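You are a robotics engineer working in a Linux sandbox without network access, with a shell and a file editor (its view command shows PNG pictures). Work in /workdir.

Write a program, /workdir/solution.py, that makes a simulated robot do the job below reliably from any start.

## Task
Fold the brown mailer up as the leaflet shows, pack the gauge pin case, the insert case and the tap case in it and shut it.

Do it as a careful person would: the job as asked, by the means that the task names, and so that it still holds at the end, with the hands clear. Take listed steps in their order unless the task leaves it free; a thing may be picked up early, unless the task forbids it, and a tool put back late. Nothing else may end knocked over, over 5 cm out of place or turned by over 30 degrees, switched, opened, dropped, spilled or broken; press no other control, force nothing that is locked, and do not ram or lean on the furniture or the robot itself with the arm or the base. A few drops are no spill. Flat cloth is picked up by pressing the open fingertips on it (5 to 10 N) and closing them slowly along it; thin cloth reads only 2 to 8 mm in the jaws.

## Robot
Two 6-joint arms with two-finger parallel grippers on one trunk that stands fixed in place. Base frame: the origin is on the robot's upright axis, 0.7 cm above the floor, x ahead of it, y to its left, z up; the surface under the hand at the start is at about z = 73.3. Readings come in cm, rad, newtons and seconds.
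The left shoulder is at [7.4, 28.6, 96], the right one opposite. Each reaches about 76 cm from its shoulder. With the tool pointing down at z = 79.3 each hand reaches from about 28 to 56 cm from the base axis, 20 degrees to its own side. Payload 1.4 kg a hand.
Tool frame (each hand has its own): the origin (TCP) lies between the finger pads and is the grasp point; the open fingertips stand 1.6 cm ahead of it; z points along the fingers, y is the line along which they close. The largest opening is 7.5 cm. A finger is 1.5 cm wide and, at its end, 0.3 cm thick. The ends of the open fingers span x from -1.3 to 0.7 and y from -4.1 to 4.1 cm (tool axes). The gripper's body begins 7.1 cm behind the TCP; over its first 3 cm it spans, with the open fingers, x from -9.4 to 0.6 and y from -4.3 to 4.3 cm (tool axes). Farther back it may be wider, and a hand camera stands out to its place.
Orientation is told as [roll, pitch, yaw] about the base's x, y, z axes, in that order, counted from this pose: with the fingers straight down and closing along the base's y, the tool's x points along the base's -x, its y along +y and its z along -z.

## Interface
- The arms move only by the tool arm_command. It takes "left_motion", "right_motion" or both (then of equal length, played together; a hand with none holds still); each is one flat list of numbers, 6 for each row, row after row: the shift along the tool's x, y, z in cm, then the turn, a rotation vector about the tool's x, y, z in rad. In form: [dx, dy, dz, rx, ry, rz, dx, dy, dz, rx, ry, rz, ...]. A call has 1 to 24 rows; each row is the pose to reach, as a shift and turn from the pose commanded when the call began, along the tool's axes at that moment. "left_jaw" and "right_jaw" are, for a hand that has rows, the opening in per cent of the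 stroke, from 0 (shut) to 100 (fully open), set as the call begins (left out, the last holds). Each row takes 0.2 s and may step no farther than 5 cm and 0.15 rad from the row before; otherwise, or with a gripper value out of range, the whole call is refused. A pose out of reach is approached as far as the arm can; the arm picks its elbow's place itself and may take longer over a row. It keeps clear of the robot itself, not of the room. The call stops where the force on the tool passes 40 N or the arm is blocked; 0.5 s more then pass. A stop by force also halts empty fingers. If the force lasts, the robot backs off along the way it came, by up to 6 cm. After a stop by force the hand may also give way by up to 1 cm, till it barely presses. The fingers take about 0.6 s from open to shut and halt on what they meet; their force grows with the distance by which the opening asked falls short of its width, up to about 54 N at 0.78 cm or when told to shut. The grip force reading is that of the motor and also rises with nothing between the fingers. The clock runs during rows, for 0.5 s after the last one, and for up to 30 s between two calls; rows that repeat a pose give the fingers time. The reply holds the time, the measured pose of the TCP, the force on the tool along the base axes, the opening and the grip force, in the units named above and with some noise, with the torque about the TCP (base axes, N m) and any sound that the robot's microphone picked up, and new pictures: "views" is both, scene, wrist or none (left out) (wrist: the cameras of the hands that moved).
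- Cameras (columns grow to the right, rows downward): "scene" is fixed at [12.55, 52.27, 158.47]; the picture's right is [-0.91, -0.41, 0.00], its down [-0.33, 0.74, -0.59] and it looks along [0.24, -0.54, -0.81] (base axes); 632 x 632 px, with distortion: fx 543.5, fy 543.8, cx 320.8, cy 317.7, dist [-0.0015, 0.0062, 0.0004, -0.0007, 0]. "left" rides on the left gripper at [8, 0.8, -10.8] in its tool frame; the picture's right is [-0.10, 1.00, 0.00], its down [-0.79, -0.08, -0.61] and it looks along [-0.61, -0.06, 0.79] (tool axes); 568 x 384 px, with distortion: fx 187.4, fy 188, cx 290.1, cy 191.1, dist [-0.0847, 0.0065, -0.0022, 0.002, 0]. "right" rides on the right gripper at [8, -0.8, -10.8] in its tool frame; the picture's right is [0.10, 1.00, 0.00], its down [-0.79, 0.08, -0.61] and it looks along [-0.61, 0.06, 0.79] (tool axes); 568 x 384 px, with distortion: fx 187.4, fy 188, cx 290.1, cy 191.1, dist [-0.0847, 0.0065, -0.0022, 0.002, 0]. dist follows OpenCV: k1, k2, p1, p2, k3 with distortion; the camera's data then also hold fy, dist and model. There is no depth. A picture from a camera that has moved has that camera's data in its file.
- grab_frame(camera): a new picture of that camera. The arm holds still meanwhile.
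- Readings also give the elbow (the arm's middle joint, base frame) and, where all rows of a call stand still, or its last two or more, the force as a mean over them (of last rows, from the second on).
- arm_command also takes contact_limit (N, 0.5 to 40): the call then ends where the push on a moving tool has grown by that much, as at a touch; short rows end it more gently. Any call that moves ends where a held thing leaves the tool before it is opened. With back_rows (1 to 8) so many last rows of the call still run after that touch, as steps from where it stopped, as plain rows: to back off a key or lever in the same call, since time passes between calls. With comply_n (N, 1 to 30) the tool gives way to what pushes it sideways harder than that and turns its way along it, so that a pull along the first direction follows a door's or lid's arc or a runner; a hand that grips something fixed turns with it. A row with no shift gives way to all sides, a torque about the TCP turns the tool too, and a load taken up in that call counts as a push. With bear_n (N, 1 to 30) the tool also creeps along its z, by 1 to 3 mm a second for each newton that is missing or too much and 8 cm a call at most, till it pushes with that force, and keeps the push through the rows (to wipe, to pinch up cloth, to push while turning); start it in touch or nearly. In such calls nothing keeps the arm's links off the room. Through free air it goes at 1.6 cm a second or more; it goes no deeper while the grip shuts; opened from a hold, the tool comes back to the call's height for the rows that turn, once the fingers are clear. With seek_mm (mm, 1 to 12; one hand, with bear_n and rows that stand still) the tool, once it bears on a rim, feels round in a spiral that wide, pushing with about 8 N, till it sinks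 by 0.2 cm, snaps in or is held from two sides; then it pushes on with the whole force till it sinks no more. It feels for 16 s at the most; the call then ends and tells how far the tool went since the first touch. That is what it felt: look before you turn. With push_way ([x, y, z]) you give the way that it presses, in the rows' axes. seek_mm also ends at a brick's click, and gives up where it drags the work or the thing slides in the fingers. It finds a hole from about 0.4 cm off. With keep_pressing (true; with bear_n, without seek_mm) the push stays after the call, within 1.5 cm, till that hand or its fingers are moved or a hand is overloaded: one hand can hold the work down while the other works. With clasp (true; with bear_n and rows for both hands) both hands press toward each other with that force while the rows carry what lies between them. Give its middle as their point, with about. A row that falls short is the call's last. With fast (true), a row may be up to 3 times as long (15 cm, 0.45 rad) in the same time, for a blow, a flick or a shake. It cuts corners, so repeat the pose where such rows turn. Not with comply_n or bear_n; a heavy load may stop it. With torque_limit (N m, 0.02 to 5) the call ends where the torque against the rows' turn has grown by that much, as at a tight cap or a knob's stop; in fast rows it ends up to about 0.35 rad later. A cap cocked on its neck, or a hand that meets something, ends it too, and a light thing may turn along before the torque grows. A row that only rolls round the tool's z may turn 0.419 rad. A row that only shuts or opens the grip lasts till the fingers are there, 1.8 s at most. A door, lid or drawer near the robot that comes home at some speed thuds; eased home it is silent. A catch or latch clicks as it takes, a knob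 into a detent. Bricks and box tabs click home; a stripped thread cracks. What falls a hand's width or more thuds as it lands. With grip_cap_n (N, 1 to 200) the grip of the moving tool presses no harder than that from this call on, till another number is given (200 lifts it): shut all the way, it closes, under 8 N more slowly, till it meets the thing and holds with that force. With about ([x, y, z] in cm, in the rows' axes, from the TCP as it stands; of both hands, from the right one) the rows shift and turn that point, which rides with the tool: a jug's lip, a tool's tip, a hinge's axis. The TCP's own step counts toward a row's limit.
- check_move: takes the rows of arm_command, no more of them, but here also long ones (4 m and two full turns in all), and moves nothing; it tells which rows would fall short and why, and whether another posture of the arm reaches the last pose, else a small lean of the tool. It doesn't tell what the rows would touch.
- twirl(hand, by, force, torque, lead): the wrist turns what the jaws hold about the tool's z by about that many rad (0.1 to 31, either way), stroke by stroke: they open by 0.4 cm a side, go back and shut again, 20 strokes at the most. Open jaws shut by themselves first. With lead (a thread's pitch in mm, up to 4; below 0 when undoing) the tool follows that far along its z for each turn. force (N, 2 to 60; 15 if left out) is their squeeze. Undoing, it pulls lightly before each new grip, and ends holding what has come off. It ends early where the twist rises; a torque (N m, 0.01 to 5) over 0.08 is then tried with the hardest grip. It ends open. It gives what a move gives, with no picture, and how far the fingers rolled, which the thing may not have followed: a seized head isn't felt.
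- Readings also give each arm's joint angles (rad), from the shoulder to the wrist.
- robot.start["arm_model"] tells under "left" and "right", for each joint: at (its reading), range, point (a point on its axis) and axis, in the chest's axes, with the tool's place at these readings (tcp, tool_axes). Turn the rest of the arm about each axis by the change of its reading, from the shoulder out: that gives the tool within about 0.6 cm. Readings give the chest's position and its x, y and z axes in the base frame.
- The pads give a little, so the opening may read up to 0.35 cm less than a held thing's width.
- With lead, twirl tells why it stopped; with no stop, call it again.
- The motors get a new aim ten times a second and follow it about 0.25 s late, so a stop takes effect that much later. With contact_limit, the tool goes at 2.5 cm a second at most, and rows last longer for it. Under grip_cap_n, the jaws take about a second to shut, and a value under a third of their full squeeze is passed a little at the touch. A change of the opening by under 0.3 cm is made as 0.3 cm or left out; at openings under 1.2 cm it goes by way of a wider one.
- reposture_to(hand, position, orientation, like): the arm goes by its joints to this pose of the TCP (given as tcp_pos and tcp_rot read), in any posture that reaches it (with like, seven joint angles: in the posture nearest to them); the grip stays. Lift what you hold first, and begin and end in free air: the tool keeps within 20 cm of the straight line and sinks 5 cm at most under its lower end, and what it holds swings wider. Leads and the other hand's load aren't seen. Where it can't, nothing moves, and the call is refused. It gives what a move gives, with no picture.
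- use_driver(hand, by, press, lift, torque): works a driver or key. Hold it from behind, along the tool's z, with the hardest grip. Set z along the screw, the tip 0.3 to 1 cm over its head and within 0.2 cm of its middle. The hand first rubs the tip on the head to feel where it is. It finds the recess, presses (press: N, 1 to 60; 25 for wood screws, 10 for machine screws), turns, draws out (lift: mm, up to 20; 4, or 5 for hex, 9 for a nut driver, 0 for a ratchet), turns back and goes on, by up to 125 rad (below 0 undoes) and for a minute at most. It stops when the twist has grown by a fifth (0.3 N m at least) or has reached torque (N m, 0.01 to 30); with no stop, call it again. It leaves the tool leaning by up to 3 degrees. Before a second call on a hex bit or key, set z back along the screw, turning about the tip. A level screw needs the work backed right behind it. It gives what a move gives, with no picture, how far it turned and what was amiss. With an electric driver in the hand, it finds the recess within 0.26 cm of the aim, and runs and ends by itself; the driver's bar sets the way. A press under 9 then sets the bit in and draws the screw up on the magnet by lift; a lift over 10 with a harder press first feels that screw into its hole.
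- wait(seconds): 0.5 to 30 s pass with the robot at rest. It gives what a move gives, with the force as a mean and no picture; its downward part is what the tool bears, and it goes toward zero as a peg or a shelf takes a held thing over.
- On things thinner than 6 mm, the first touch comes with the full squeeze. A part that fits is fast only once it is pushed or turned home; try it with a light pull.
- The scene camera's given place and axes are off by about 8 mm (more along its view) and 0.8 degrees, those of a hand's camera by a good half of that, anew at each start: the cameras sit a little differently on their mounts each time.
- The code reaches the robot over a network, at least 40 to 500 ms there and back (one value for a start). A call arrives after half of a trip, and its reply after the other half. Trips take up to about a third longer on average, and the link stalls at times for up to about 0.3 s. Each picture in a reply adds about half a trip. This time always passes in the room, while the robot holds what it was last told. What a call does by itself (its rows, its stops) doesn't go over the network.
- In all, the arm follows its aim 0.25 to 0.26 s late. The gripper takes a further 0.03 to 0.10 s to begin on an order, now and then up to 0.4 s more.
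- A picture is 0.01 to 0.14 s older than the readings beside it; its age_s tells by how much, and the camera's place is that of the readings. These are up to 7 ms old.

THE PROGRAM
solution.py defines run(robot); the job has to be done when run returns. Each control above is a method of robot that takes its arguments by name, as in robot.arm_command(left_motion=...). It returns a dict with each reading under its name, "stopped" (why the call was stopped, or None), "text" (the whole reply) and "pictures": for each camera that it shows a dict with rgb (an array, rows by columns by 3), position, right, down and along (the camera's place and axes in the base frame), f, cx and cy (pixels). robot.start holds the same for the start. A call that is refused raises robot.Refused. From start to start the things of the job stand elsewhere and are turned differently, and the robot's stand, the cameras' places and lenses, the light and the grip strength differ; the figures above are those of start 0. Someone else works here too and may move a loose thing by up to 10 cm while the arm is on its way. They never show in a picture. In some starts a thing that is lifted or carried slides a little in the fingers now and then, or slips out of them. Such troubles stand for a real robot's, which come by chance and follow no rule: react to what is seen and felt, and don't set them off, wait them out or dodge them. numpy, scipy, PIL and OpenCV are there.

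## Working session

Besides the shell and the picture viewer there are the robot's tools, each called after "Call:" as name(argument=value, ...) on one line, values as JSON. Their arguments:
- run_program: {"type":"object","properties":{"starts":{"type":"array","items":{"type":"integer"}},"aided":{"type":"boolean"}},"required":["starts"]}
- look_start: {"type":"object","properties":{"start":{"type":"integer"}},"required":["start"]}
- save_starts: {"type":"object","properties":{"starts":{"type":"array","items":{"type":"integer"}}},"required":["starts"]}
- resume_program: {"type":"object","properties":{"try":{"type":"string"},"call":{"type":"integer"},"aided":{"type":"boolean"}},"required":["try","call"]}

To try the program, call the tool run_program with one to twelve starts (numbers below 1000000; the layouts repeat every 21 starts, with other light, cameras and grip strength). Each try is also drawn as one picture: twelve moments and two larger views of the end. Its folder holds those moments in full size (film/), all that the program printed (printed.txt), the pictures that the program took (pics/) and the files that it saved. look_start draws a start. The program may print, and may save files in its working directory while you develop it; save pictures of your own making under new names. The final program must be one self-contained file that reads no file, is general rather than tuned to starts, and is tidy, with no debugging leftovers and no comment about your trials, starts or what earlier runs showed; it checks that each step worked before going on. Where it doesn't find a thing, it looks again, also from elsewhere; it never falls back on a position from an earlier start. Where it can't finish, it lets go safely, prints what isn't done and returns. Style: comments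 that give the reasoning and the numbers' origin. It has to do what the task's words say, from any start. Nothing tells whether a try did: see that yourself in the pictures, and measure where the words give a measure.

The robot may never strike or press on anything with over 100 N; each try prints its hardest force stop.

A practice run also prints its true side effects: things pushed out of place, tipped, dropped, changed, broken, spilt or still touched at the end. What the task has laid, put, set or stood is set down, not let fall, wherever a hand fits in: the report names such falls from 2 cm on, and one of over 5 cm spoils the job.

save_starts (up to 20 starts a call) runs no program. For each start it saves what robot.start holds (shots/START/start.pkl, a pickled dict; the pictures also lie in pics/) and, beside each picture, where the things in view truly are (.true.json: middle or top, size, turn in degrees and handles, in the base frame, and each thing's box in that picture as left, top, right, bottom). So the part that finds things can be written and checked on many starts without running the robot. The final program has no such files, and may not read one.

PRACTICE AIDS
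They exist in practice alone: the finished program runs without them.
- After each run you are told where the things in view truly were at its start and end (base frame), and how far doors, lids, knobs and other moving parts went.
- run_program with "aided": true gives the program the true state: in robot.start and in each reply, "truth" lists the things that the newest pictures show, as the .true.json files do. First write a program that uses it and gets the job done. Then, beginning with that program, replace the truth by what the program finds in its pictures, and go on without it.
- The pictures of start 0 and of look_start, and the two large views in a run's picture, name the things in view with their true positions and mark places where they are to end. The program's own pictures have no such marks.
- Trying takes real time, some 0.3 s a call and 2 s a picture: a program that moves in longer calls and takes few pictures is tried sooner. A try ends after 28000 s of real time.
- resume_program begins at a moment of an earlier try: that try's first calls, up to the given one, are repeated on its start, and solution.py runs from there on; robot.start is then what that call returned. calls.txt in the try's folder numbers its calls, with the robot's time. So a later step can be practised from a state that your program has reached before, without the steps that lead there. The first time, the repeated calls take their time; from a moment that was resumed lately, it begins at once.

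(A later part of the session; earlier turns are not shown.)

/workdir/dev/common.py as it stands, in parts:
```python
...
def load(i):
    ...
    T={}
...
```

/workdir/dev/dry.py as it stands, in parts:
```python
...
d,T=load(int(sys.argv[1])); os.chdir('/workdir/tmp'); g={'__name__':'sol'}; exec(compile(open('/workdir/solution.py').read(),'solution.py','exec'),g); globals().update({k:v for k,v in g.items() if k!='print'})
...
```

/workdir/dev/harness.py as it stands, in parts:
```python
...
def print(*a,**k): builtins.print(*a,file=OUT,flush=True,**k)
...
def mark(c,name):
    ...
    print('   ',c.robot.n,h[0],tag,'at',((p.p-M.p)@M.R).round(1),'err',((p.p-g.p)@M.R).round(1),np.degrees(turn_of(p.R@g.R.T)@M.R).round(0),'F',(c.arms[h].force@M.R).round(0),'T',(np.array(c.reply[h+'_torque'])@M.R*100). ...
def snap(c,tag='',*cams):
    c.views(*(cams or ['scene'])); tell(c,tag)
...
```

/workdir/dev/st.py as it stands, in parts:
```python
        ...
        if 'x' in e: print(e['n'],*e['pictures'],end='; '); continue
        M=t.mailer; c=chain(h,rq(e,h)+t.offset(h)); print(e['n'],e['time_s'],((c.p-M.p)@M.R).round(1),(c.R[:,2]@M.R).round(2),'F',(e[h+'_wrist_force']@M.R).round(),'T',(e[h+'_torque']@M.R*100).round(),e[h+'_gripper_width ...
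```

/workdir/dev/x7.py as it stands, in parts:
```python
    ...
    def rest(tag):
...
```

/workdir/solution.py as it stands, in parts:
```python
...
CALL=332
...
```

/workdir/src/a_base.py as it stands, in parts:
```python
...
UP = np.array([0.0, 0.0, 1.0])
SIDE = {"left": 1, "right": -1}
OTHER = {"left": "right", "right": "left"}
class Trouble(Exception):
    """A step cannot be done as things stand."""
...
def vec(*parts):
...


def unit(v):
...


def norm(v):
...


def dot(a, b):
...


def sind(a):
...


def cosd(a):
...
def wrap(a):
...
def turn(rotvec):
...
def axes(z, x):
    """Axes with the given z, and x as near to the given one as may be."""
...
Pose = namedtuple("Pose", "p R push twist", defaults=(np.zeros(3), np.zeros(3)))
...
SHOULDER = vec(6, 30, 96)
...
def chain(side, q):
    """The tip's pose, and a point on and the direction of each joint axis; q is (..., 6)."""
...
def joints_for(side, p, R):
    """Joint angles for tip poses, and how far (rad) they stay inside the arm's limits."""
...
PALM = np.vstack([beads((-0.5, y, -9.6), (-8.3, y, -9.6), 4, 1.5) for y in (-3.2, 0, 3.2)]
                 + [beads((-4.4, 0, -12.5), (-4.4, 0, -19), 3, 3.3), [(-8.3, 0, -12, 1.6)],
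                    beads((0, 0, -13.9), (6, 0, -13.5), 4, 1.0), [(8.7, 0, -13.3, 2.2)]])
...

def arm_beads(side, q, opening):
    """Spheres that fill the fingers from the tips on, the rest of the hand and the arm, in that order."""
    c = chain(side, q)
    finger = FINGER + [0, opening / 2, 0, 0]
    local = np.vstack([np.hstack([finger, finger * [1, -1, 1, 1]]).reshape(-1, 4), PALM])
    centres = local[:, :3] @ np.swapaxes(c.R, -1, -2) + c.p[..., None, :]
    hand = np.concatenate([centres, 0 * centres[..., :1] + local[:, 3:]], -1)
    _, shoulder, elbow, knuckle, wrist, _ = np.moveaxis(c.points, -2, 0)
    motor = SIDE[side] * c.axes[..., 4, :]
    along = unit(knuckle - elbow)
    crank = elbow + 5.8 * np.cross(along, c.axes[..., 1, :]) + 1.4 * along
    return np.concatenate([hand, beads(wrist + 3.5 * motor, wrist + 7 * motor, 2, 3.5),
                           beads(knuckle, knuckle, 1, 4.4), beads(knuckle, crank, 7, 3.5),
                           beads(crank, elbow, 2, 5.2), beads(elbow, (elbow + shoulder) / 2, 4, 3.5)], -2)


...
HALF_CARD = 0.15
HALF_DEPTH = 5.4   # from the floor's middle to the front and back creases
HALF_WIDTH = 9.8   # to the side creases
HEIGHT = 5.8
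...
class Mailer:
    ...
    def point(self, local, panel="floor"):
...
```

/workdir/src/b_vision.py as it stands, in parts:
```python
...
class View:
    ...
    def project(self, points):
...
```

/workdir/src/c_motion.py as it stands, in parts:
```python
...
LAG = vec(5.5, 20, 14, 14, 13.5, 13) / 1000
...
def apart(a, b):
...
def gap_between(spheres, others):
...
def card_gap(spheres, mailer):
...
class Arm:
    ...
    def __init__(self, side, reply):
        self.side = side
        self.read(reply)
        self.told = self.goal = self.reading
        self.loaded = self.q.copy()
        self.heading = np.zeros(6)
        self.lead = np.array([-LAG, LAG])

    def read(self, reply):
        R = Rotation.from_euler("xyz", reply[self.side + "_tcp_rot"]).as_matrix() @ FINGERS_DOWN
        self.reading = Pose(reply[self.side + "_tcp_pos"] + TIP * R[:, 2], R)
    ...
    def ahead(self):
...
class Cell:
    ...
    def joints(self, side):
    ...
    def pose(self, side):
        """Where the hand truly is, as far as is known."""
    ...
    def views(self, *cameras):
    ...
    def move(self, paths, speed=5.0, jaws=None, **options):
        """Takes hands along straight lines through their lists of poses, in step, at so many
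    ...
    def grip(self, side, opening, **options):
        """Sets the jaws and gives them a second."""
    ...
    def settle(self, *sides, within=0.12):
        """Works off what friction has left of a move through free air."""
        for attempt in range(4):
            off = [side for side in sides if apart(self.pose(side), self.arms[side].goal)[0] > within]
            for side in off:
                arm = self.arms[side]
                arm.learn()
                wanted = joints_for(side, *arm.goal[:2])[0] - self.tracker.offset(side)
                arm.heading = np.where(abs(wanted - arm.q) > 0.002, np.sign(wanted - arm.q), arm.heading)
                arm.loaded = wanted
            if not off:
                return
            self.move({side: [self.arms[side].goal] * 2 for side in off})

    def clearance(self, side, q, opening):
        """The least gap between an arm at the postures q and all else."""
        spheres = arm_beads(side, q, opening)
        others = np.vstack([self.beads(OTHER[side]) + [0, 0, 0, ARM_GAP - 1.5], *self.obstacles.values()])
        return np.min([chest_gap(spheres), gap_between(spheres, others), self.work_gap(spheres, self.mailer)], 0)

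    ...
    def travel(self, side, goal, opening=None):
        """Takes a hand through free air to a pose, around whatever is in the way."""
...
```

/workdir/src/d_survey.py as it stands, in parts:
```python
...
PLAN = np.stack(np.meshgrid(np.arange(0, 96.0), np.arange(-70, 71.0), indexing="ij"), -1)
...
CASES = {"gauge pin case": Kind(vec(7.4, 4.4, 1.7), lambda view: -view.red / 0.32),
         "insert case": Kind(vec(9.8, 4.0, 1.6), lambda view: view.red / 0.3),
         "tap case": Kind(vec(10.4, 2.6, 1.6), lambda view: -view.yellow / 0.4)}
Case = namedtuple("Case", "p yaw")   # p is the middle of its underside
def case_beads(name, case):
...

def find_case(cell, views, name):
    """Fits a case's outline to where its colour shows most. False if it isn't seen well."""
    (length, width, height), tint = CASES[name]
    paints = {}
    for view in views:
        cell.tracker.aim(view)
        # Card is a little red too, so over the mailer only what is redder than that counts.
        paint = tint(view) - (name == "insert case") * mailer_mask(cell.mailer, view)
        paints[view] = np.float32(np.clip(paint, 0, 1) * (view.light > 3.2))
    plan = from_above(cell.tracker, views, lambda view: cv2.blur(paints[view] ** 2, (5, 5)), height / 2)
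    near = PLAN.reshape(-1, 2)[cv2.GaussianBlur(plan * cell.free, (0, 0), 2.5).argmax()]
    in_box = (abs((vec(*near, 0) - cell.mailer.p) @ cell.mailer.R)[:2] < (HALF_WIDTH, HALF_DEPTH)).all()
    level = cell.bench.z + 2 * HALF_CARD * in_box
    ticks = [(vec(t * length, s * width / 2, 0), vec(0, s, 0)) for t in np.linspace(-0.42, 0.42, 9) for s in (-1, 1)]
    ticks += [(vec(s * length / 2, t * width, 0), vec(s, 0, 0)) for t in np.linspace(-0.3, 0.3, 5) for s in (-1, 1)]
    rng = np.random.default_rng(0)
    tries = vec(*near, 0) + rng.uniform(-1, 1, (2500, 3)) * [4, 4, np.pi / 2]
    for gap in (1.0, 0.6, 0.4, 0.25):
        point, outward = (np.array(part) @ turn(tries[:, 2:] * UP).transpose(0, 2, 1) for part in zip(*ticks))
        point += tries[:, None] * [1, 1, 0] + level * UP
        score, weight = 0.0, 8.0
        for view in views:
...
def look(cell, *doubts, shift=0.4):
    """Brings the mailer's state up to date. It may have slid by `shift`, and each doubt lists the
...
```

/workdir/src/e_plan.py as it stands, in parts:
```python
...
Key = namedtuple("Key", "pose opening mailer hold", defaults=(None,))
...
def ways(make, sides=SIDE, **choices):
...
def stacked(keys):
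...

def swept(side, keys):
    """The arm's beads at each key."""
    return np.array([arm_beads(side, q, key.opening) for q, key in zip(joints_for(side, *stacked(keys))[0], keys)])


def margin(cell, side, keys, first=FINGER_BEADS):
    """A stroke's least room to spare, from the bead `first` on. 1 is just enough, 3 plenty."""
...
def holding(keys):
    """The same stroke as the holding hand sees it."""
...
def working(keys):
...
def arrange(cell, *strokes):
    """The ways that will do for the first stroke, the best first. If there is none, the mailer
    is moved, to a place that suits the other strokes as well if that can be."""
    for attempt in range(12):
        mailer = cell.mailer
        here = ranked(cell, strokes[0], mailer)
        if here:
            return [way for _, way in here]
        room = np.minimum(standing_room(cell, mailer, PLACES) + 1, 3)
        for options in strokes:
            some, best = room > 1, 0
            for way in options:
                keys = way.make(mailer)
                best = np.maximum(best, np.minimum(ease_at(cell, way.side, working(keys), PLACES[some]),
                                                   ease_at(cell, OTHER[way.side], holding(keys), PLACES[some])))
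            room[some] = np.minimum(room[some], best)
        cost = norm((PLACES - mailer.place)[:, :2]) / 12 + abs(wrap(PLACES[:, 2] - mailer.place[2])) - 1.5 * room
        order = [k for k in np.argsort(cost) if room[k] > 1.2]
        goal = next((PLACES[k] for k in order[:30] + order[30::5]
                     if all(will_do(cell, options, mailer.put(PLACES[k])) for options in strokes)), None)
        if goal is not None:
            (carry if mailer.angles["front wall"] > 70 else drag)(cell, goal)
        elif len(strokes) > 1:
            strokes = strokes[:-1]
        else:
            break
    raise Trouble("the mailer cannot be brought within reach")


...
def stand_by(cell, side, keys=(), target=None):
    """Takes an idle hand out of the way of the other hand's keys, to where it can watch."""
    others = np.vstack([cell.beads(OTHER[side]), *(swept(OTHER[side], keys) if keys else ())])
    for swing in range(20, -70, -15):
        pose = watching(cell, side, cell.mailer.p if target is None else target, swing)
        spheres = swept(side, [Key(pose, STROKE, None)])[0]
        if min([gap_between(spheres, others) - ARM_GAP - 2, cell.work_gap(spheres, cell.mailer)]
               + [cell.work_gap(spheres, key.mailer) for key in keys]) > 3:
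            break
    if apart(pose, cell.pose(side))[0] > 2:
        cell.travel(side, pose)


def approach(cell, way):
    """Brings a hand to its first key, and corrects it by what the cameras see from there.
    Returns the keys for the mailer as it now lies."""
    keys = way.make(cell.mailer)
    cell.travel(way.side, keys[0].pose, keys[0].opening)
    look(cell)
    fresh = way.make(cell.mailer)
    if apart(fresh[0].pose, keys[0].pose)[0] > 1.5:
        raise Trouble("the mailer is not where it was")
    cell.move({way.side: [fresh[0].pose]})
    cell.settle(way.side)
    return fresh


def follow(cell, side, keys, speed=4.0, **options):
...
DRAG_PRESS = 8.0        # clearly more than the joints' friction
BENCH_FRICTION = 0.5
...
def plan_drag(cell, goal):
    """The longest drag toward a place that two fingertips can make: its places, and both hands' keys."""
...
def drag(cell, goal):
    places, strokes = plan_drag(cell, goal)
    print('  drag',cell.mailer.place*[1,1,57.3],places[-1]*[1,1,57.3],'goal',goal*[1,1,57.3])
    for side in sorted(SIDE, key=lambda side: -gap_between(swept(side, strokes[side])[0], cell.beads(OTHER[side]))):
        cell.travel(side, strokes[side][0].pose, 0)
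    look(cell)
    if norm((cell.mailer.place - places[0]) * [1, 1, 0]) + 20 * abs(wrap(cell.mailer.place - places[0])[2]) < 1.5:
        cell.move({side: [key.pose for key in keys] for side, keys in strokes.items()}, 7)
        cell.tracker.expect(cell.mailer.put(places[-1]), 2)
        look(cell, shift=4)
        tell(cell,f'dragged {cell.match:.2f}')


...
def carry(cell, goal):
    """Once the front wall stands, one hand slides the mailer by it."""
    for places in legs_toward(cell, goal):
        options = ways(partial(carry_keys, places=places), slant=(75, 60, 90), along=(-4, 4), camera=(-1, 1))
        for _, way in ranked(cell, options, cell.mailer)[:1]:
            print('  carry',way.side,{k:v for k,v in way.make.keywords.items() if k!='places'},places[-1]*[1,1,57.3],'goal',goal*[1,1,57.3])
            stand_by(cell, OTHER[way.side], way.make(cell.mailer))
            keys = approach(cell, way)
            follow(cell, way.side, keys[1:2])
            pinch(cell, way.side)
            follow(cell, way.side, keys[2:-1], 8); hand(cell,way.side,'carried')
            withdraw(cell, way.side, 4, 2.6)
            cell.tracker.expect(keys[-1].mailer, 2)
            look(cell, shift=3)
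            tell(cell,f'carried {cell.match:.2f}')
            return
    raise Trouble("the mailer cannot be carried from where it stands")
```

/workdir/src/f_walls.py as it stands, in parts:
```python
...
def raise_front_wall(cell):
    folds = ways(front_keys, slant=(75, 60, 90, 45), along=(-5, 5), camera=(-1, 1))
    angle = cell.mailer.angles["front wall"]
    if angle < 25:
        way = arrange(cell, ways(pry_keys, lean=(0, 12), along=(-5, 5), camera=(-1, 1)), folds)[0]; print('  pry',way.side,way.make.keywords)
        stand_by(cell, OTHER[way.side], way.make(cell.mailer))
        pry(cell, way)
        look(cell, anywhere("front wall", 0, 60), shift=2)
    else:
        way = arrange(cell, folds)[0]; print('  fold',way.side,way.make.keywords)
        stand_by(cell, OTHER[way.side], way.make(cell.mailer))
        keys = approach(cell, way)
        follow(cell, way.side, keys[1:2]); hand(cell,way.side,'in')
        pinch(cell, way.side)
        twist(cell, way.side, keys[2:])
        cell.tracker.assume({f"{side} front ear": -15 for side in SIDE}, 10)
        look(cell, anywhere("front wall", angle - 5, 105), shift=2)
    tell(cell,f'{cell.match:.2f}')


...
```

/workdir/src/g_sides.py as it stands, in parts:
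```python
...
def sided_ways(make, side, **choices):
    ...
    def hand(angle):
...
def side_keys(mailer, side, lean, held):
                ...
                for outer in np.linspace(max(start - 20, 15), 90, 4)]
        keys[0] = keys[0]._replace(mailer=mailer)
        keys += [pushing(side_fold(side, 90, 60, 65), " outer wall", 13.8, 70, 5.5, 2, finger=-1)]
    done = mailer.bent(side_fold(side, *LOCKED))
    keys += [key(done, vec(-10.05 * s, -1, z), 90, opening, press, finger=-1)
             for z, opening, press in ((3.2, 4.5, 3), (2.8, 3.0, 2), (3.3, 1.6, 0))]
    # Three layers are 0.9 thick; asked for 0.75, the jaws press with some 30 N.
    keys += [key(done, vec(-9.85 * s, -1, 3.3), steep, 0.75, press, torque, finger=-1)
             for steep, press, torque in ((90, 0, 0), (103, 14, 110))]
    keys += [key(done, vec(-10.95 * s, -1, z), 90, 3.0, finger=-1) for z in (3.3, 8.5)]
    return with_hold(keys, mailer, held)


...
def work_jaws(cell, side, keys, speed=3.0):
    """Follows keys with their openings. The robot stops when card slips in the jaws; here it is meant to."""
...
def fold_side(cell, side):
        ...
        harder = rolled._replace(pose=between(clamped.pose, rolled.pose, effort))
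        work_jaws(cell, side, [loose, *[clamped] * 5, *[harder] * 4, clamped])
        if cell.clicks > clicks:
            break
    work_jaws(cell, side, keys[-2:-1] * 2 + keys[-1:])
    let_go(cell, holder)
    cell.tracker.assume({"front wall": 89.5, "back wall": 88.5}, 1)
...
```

View /workdir/tmp/a.png

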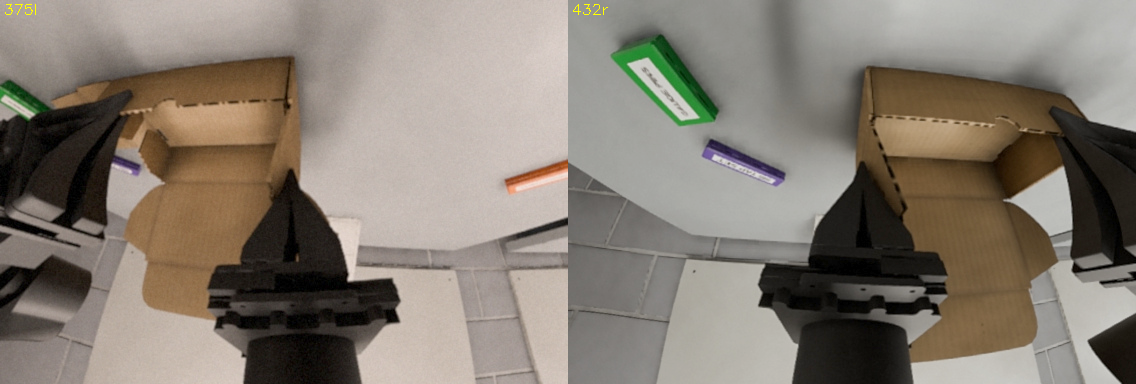

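```bash
cd /workdir/src; cat > ../dev/ed.py <<'E'
import re
def sub(f,a,b):
    f='/workdir/src/'+f; s=open(f).read(); assert s.count(a)==1,(f,a,s.count(a)); open(f,'w').write(s.replace(a,b))
def redef(f,name,text):
    "replace a top-level def or a method"
    f='/workdir/src/'+f; s=open(f).read(); m=re.search(r'^( *)def '+name+r'\(',s,re.M); ind=m.group(1)
    e=re.search(r'\n+(?= {0,%d}\S)|\n*\Z'%len(ind),s[m.end():]); open(f,'w').write(s[:m.start()]+text.strip('\n')+s[m.end()+e.start():])
E
python3 - <<'E'
exec(open('../dev/ed.py').read())
redef('c_motion.py','learn','''
    def learn(self, in_the_open):
        """Corrects the lead by what is still missing after a move. A miss too large for friction means
        a touch; in the open it means that the robot, after a stop, counts from a pose of its own."""
        miss = self.loaded - self.q
        if abs(miss).max() < 0.03:
            self.lead += 0.8 * miss * [self.heading < -0.9, self.heading > 0.9]
            middle = np.clip(self.lead.mean(0), -0.025, 0.025)
            half = np.clip((self.lead[1] - self.lead[0]) / 2, 0.5 * LAG, 1.8 * LAG)
            self.lead = np.array([middle - half, middle + half])
        elif in_the_open:
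            self.lead = np.array([-LAG, LAG])
            self.told = Pose(*chain(self.side, self.q + self.ahead())[:2])
''')
sub('c_motion.py','''                arm.learn()
''','''                arm.learn(self.clearance(side, self.joints(side), arm.opening) > 2)
''')
sub('c_motion.py','''        self.lead = np.array([-LAG, LAG])

    def read''','''        self.lead = np.array([-LAG, LAG])
        self.load = np.zeros((0, 4))   # beads of a case in the jaws, in the tip's axes

    def read''')
sub('c_motion.py','''        spheres = arm_beads(side, q, opening)
        others''','''        spheres = arm_beads(side, q, opening, self.arms[side].load)
        others''')
sub('a_base.py','def arm_beads(side, q, opening):','def arm_beads(side, q, opening, *load):')
sub('a_base.py','.reshape(-1, 4), PALM])','.reshape(-1, 4), PALM, *load])')
sub('g_sides.py','''        work_jaws(cell, side, [loose, *[clamped] * 5, *[harder] * 4, clamped])
        if cell.clicks > clicks:
            break
    work_jaws(cell, side, keys[-2:-1] * 2 + keys[-1:])
''','''        work_jaws(cell, side, [loose, *[clamped] * 5, *[harder] * 4])
        # The jaws open as the load comes off: rolling back in their grip would draw the tabs out.
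        work_jaws(cell, side, [keys[-2]._replace(opening=2.4)], 8)
        if cell.clicks > clicks:
            break
    work_jaws(cell, side, keys[-1:])
''')
sub('g_sides.py','(103, 14, 110)','(103, 9, 110)')
sub('e_plan.py','''        if here:
            return [way for _, way in here]
''','''        if here:
            side, keys = here[0][1].side, here[0][1].make(mailer)
            hands = [*swept(side, working(keys)), *swept(OTHER[side], holding(keys))]
            if make_room(cell, hands, [key.mailer for key in keys]):
                continue
            return here[0][1]
''')
sub('e_plan.py','''The ways that will do for the first stroke, the best first. If there is none, the mailer
    is moved,''','''The best way to do the first stroke, with no case in its path. If there is none, the mailer
    is moved,''')
sub('e_plan.py','for attempt in range(12):','for attempt in range(16):')
redef('e_plan.py','swept','''
def swept(side, keys):
    """The arm's beads at each key."""
    postures = joints_for(side, *stacked(keys))[0] if keys else []
    return [arm_beads(side, q, key.opening) for q, key in zip(postures, keys)]
''')
sub('e_plan.py','*(swept(OTHER[side], keys) if keys else ())','*swept(OTHER[side], keys)')
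sub('e_plan.py','''    places, strokes = plan_drag(cell, goal)
''','''    places, strokes = plan_drag(cell, goal)
    if make_room(cell, [], map(cell.mailer.put, places)):
        return
''')
sub('e_plan.py','''            print('  carry',''','''            if make_room(cell, swept(way.side, way.make(cell.mailer)), map(cell.mailer.put, places)):
                return
            print('  carry',''')
for f in ('f_walls.py','g_sides.py'):
    s=open(f).read(); open(f,'w').write(s.replace(')[0]; print(','); print('))
E
cat > h_cases.py <<'E'


# ------------------------------------------------------------------ the cases

CASE_GRIP = 20.0
CARRY_HEIGHT = 3.2   # just over the other cases, so that a slip is no long fall

# The gauge case lies across the right end, the other two side by side. Each is lowered at `entry`
# and slid to `middle`. The hand's top leans (degrees along x and y) away from the wall or the lid.
Slot = namedtuple("Slot", "middle entry lean yaws slants")
SLOTS = {"gauge pin case": Slot((5.3, 0.4), (4.3, 0.4), (-12, 0), (-90,), (33, 40)),
         "insert case": Slot((-2.2, 2.1), (-3.0, 1.3), (0, -13), (0, 180), (25, 38, 10)),
         "tap case": Slot((-2.4, -1.9), (-3.0, -1.8), (0, 4), (0, 180), (25, 38, 10))}


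def case_key(mailer, name, case, slant, tilt=0.0, lift=0.0, room=0.0):
    """The jaws across a case, `room` wider than it, with the camera toward the case's +x."""
    width = CASES[name].size[1]
    R = turn(case.yaw * UP) @ turn([np.radians(tilt), 0, 0]) @ axes((-sind(slant), 0, -cosd(slant)), (1, 0, 0))
    high = lift + 0.3 + 0.55 * sind(slant) + width / 2 * sind(abs(tilt))
    return Key(Pose(case.p + high * UP, R), width + room, mailer)


def case_margin(cell, side, name, keys):
    """As margin, but the fingers too must keep off the card and the other cases."""
    others = np.vstack([spheres for other, spheres in cell.obstacles.items() if other != name])
    return min(margin(cell, side, keys, 4), *(1.2 + gap_between(spheres, others) for spheres in swept(side, keys)))


def pick_keys(cell, name, slant, flip, tilt, room):
    case = Case(cell.cases[name].p, cell.cases[name].yaw + flip)
    return [case_key(cell.mailer, name, case, slant, tilt, lift, room) for lift in (7, 3.5, 0)]


def pick_ways(cell, name, slants):
    """The ways to pick a case up, the best first. Where it lies close to something, the jaws open less, and lean."""
    for tilts, rooms in (((0,), (2.6,)), ((0, 13, -13), (1.2, 0.7))):
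        options = ways(partial(pick_keys, cell, name), slant=slants, flip=(0, np.pi), tilt=tilts, room=rooms)
        rated = [(case_margin(cell, way.side, name, way.make()), way) for way in options]
        if max(room for room, _ in rated) >= 1:
            return [way for room, way in sorted(rated, key=lambda pair: -min(pair[0], 2)) if room >= 1]
    return []


def pick_up(cell, name, way):
    side, arm, keys = way.side, cell.arms[way.side], way.make()
    print('  pick',name,side,way.make.keywords)
    stand_by(cell, OTHER[side], keys)
    cell.travel(side, keys[0].pose, keys[0].opening)
    before = cell.cases[name]
    if not find_case(cell, cell.views(side), name):
        raise Trouble(f"the {name} is gone")
    seen = cell.cases[name]
    cell.cases[name] = Case(seen.p, before.yaw + wrap(2 * (seen.yaw - before.yaw)) / 2); tellcase(cell,name)
    keys = way.make()
    if norm(seen.p - before.p) > 3 or case_margin(cell, side, name, keys) < 0.5:
        raise Trouble(f"the {name} is not where it was")
    follow(cell, side, keys[:2], 6)
    cell.settle(side)
    follow(cell, side, keys[2:])
    width = cell.grip(side, 0, grip_cap_n=CASE_GRIP); hand(cell,side,f'gripped {cell.reply[side+"_grasp_force"]}')
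    if not 1.1 < width < CASES[name].size[1] + 0.3:
        cell.move({side: [keys[2].pose] * 3 + [keys[0].pose]}, jaws={side: keys[0].opening})
        raise Trouble(f"the {side} hand has missed the {name}")
    spheres = cell.obstacles.pop(name)
    arm.load = np.c_[(spheres[:, :3] - keys[2].pose.p) @ keys[2].pose.R, spheres[:, 3]]
    seat = seat_in_jaws(cell, side, name)
    follow(cell, side, keys[:1] if in_box(cell.mailer, seen.p) else keys[1:2])
    return seat


def seat_in_jaws(cell, side, name):
    """The middle of the pixels in which the hand's camera sees the case."""
    view, arm = cell.views(side)[0], cell.arms[side]
    p, R = cell.pose(side)[:2]
    centres = view.project(p + arm.load[:, :3] @ R.T)
    pixels = np.argwhere((CASES[name].tint(view) > 0.5 + (name == "insert case")) & (view.light > 3.2))[:, ::-1]
    pixels = pixels[norm(pixels[:, None] - centres).min(1) < 30]
    return np.r_[pixels, centres].mean(0)


def lay_down(cell, side, name, keys):
    """Follows the keys, opens the jaws where the keys do, and leaves by the rest."""
    held = [key for key in keys if key.opening == keys[0].opening]
    follow(cell, side, held, 3); hand(cell,side,'down')
    cell.grip(side, keys[-1].opening)
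    cell.arms[side].load = np.zeros((0, 4))
    follow(cell, side, keys[len(held):])
    find_case(cell, cell.views(side), name); tellcase(cell,name)


def put_aside(cell, side, name, slant):
    """Lays a held case on the bench, beyond where the mailer is worked on."""
    p, R = cell.pose(side)[:2]
    spots = [vec(x, SIDE[side] * y, cell.bench.z) for x in range(28, 58, 3) for y in (37, 41, 45, 49)]
    clear = cv2.erode(np.uint8(cell.free), np.ones((15, 15)))
    others = np.vstack(list(cell.obstacles.values()))
    for spot in sorted(spots, key=lambda spot: norm(spot - p)):
        case = Case(spot, np.arctan2(SIDE[side] * SHOULDER[1] - spot[1], SHOULDER[0] - spot[0]))
        keys = [case_key(cell.mailer, name, case, slant, 0, lift, room) for lift, room in ((CARRY_HEIGHT, 0), (0, 0), (7, 2))]
        spheres = case_beads(name, case)
        if (clear[tuple(np.int32(spot[:2] - PLAN[0, 0]))] and min(gap_between(spheres, others), card_gap(spheres, cell.mailer)) > 4
                and case_margin(cell, side, name, keys) > 1.5):
            cell.travel(side, keys[0].pose)
            lay_down(cell, side, name, keys)
            return
    raise Trouble(f"there is no room for the {name}")


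def make_room(cell, hands, shapes):
    """Puts a case aside if it lies in the way of hands or of the mailer. True if one did."""
    shapes = list(shapes)
    for name in CASES:
        spheres = cell.obstacles.get(name)
        if spheres is not None and not in_box(cell.mailer, cell.cases[name].p):
            if min([gap_between(spheres, hand) - 1.2 for hand in hands] + [card_gap(spheres, shape) - 2 for shape in shapes]) < 0:
                for way in pick_ways(cell, name, (20, 35, 0, 42))[:1]:
                    pick_up(cell, name, way)
                    put_aside(cell, way.side, name, way.make.keywords["slant"])
                    return True
    return False


def fetch_keys(cell, name, side, veer, lean, camera):
    """A fingertip on top of a case that is too far to grip draws it nearer."""
    top = cell.cases[name].p + CASES[name].size[2] * UP
    out = unit((top - SHOULDER * [1, SIDE[side], 1]) * [1, 1, 0])
    R = axes(sind(lean) * out - cosd(lean) * UP, camera * np.cross(out, UP))
    way = -turn(-SIDE[side] * np.radians(veer) * UP) @ out
    pull = DRAG_PRESS * (BENCH_FRICTION * way - UP)
    steps = ((0, 6, 0 * UP), (0, 0, 0 * UP), (0, 0, -DRAG_PRESS * UP), (0, 0, pull), (11, 0, pull), (11, 0, 0 * UP), (11, 6, 0 * UP))
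    return [Key(Pose(top + far * way + high * UP, R, push), 0, cell.mailer) for far, high, push in steps]


def fetch(cell, name):
    options = [way for side in SIDE for way in
               sided_ways(partial(fetch_keys, cell, name), side, veer=(20, 50, -10), lean=(30, 45, 60), camera=(1, -1))]
    way = max(options, key=lambda way: min(case_margin(cell, way.side, name, way.make()), 2)); print('  fetch',name,way.make.keywords)
    if case_margin(cell, way.side, name, way.make()) < 0.5:
        raise Trouble(f"the {name} is out of reach")
    stand_by(cell, OTHER[way.side], way.make())
    before = way.make()[0].pose
    cell.travel(way.side, before, 0)
    if find_case(cell, cell.views(way.side), name) and apart(way.make()[0].pose, before)[0] < 3:
        follow(cell, way.side, way.make(), 5)
        find_case(cell, cell.views(way.side), name); tellcase(cell,name)


def pack_keys(mailer, name, side, yaw, slant):
    """From beside the mailer over its side wall and down into the slot."""
    slot = SLOTS[name]
    tilt = np.dot(slot.lean, (sind(yaw), -cosd(yaw)))

    def key(spot, lift, room=0.0):
        case = Case(mailer.point((*spot, HALF_CARD)), mailer.place[2] + np.radians(yaw))
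        return case_key(mailer, name, case, slant, tilt, lift, room)

    gate, over = (-18.5 * SIDE[side], -1.5), HEIGHT + 1
    return [key(gate, CARRY_HEIGHT), key(gate, over), key((slot.entry[0], -1.5), over), key(slot.entry, over),
            key(slot.entry, 3), key(slot.entry, 0.5), key(slot.middle, 0.3), key(slot.middle, 0),
            key(slot.middle, 1.6, 0.7), key(slot.entry, 4, 0.7), key(slot.entry, over, 0.7)]


def is_packed(cell, name):
    """The case lies clear of where the wings and the tuck flap go, and of the other slots."""
    mailer, slot, case = cell.mailer, SLOTS[name], cell.cases[name]
    off = ((case.p - mailer.p) @ mailer.R)[:2] - slot.middle
    askew = wrap(2 * (case.yaw - mailer.place[2] - np.radians(slot.yaws[0]))) / 2
    return (abs(off) < (0.9, 1.0)).all() and abs(askew) < 0.15


def pack(cell, name):
    picks = pick_ways(cell, name, SLOTS[name].slants)
    if not picks:
        for way in pick_ways(cell, name, (20, 0))[:1]:
            pick_up(cell, name, way)
            return put_aside(cell, way.side, name, way.make.keywords["slant"])
        return fetch(cell, name)
    pick_for = {way: pick for pick in picks for way in sided_ways(
        partial(pack_keys, name=name, slant=pick.make.keywords["slant"]), pick.side, yaw=SLOTS[name].yaws)}
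    way = arrange(cell, list(pick_for)); print('  pack',way.make.keywords)
    side = way.side
    seat = pick_up(cell, name, pick_for[way])
    stand_by(cell, OTHER[side], way.make(cell.mailer))
    keys = approach(cell, way)
    follow(cell, side, keys[1:4], 7)
    cell.settle(side)
    slid = norm(seat_in_jaws(cell, side, name) - seat); print('  slid',slid)
    if slid > 5:   # pixels, of 0.8 mm each
        follow(cell, side, keys[2::-1], 7)
        return put_aside(cell, side, name, way.make.keywords["slant"])
    lay_down(cell, side, name, keys[4:])
    look(cell, shift=1)
E
python3 - <<'E'
exec(open('../dev/ed.py').read())
sub('d_survey.py','''    in_box = (abs((vec(*near, 0) - cell.mailer.p) @ cell.mailer.R)[:2] < (HALF_WIDTH, HALF_DEPTH)).all()
    level = cell.bench.z + 2 * HALF_CARD * in_box
''','''    level = cell.bench.z + 2 * HALF_CARD * in_box(cell.mailer, vec(*near, cell.bench.z))
''')
sub('d_survey.py','def find_case(','''def in_box(mailer, point):
    return (abs((point - mailer.p) @ mailer.R)[:2] < (HALF_WIDTH, HALF_DEPTH)).all()


def find_case(''')
sub('e_plan.py','''    cell.travel(way.side, keys[0].pose, keys[0].opening)
    look''','''    cell.travel(way.side, keys[0].pose, None if len(cell.arms[way.side].load) else keys[0].opening)
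    look''')
sub('../dev/harness.py','def snap(','''def tellcase(c,n):
    t=c.robot.T.get(n,{}); k=c.cases[n]; M=c.mailer; m=c.robot.T.get('brown mailer',{})
    loc=lambda p,o,y:((np.array(p)-o)@turn(np.radians(y)*UP)).round(1)
    print('  cs',c.robot.n,n[:5],f'{c.match:.2f}',k.p[:2].round(1),round(np.degrees(k.yaw))%180,'|',t.get('centre'),t.get('yaw',0)%180,t.get('tilt'),*([loc(k.p,M.p,np.degrees(M.place[2])),loc(t['centre'],m['centre'],m['yaw'])] if t and m and in_box(M,k.p) else []))
def snap(''')
E
cd ../dev; cat > x8.py <<'E'
def main(c):
    for a in c.arms.values(): a.load=getattr(a,'load',np.zeros((0,4)))
    if CALL==332:
        for n in CASES: find_case(c,c.views(),n); tellcase(c,n)
    for side in SIDE:
        if c.mailer.angles[f'{side} inner wall']<80: fold_side(c,side); mark(c,'side')
    for n in SLOTS:
        for k in range(3):
            if not is_packed(c,n): pack(c,n); mark(c,n)
E
python3 mk.py x8.py 32_3 332; python3 dry.py 3; grep -v '>>\| at ' ../tmp/out.txt | cut -c1-200
```

```text
  cs 335 gauge 0.94 [ 44.5 -24.3] 54 | None 0 None
  cs 338 inser 0.94 [55.  46.2] 142 | None 0 None
  cs 341 tap c 0.94 [ 60.6 -29.3] 25 | None 0 None
  pick gauge pin case right {'slant': 20, 'flip': 3.141592653589793, 'tilt': 0, 'room': 2.6}
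  cs 348 gauge 0.94 [ 44.5 -24.3] 54 | None 0 None
  File "solution.py", line 1266, in arrange
    if make_room(cell, hands, [key.mailer for key in keys]):
  File "solution.py", line 1943, in make_room
    pick_up(cell, name, way)
  File "solution.py", line 1889, in pick_up
    raise Trouble(f"the {side} hand has missed the {name}")
sol.Trouble: the right hand has missed the gauge pin case
```

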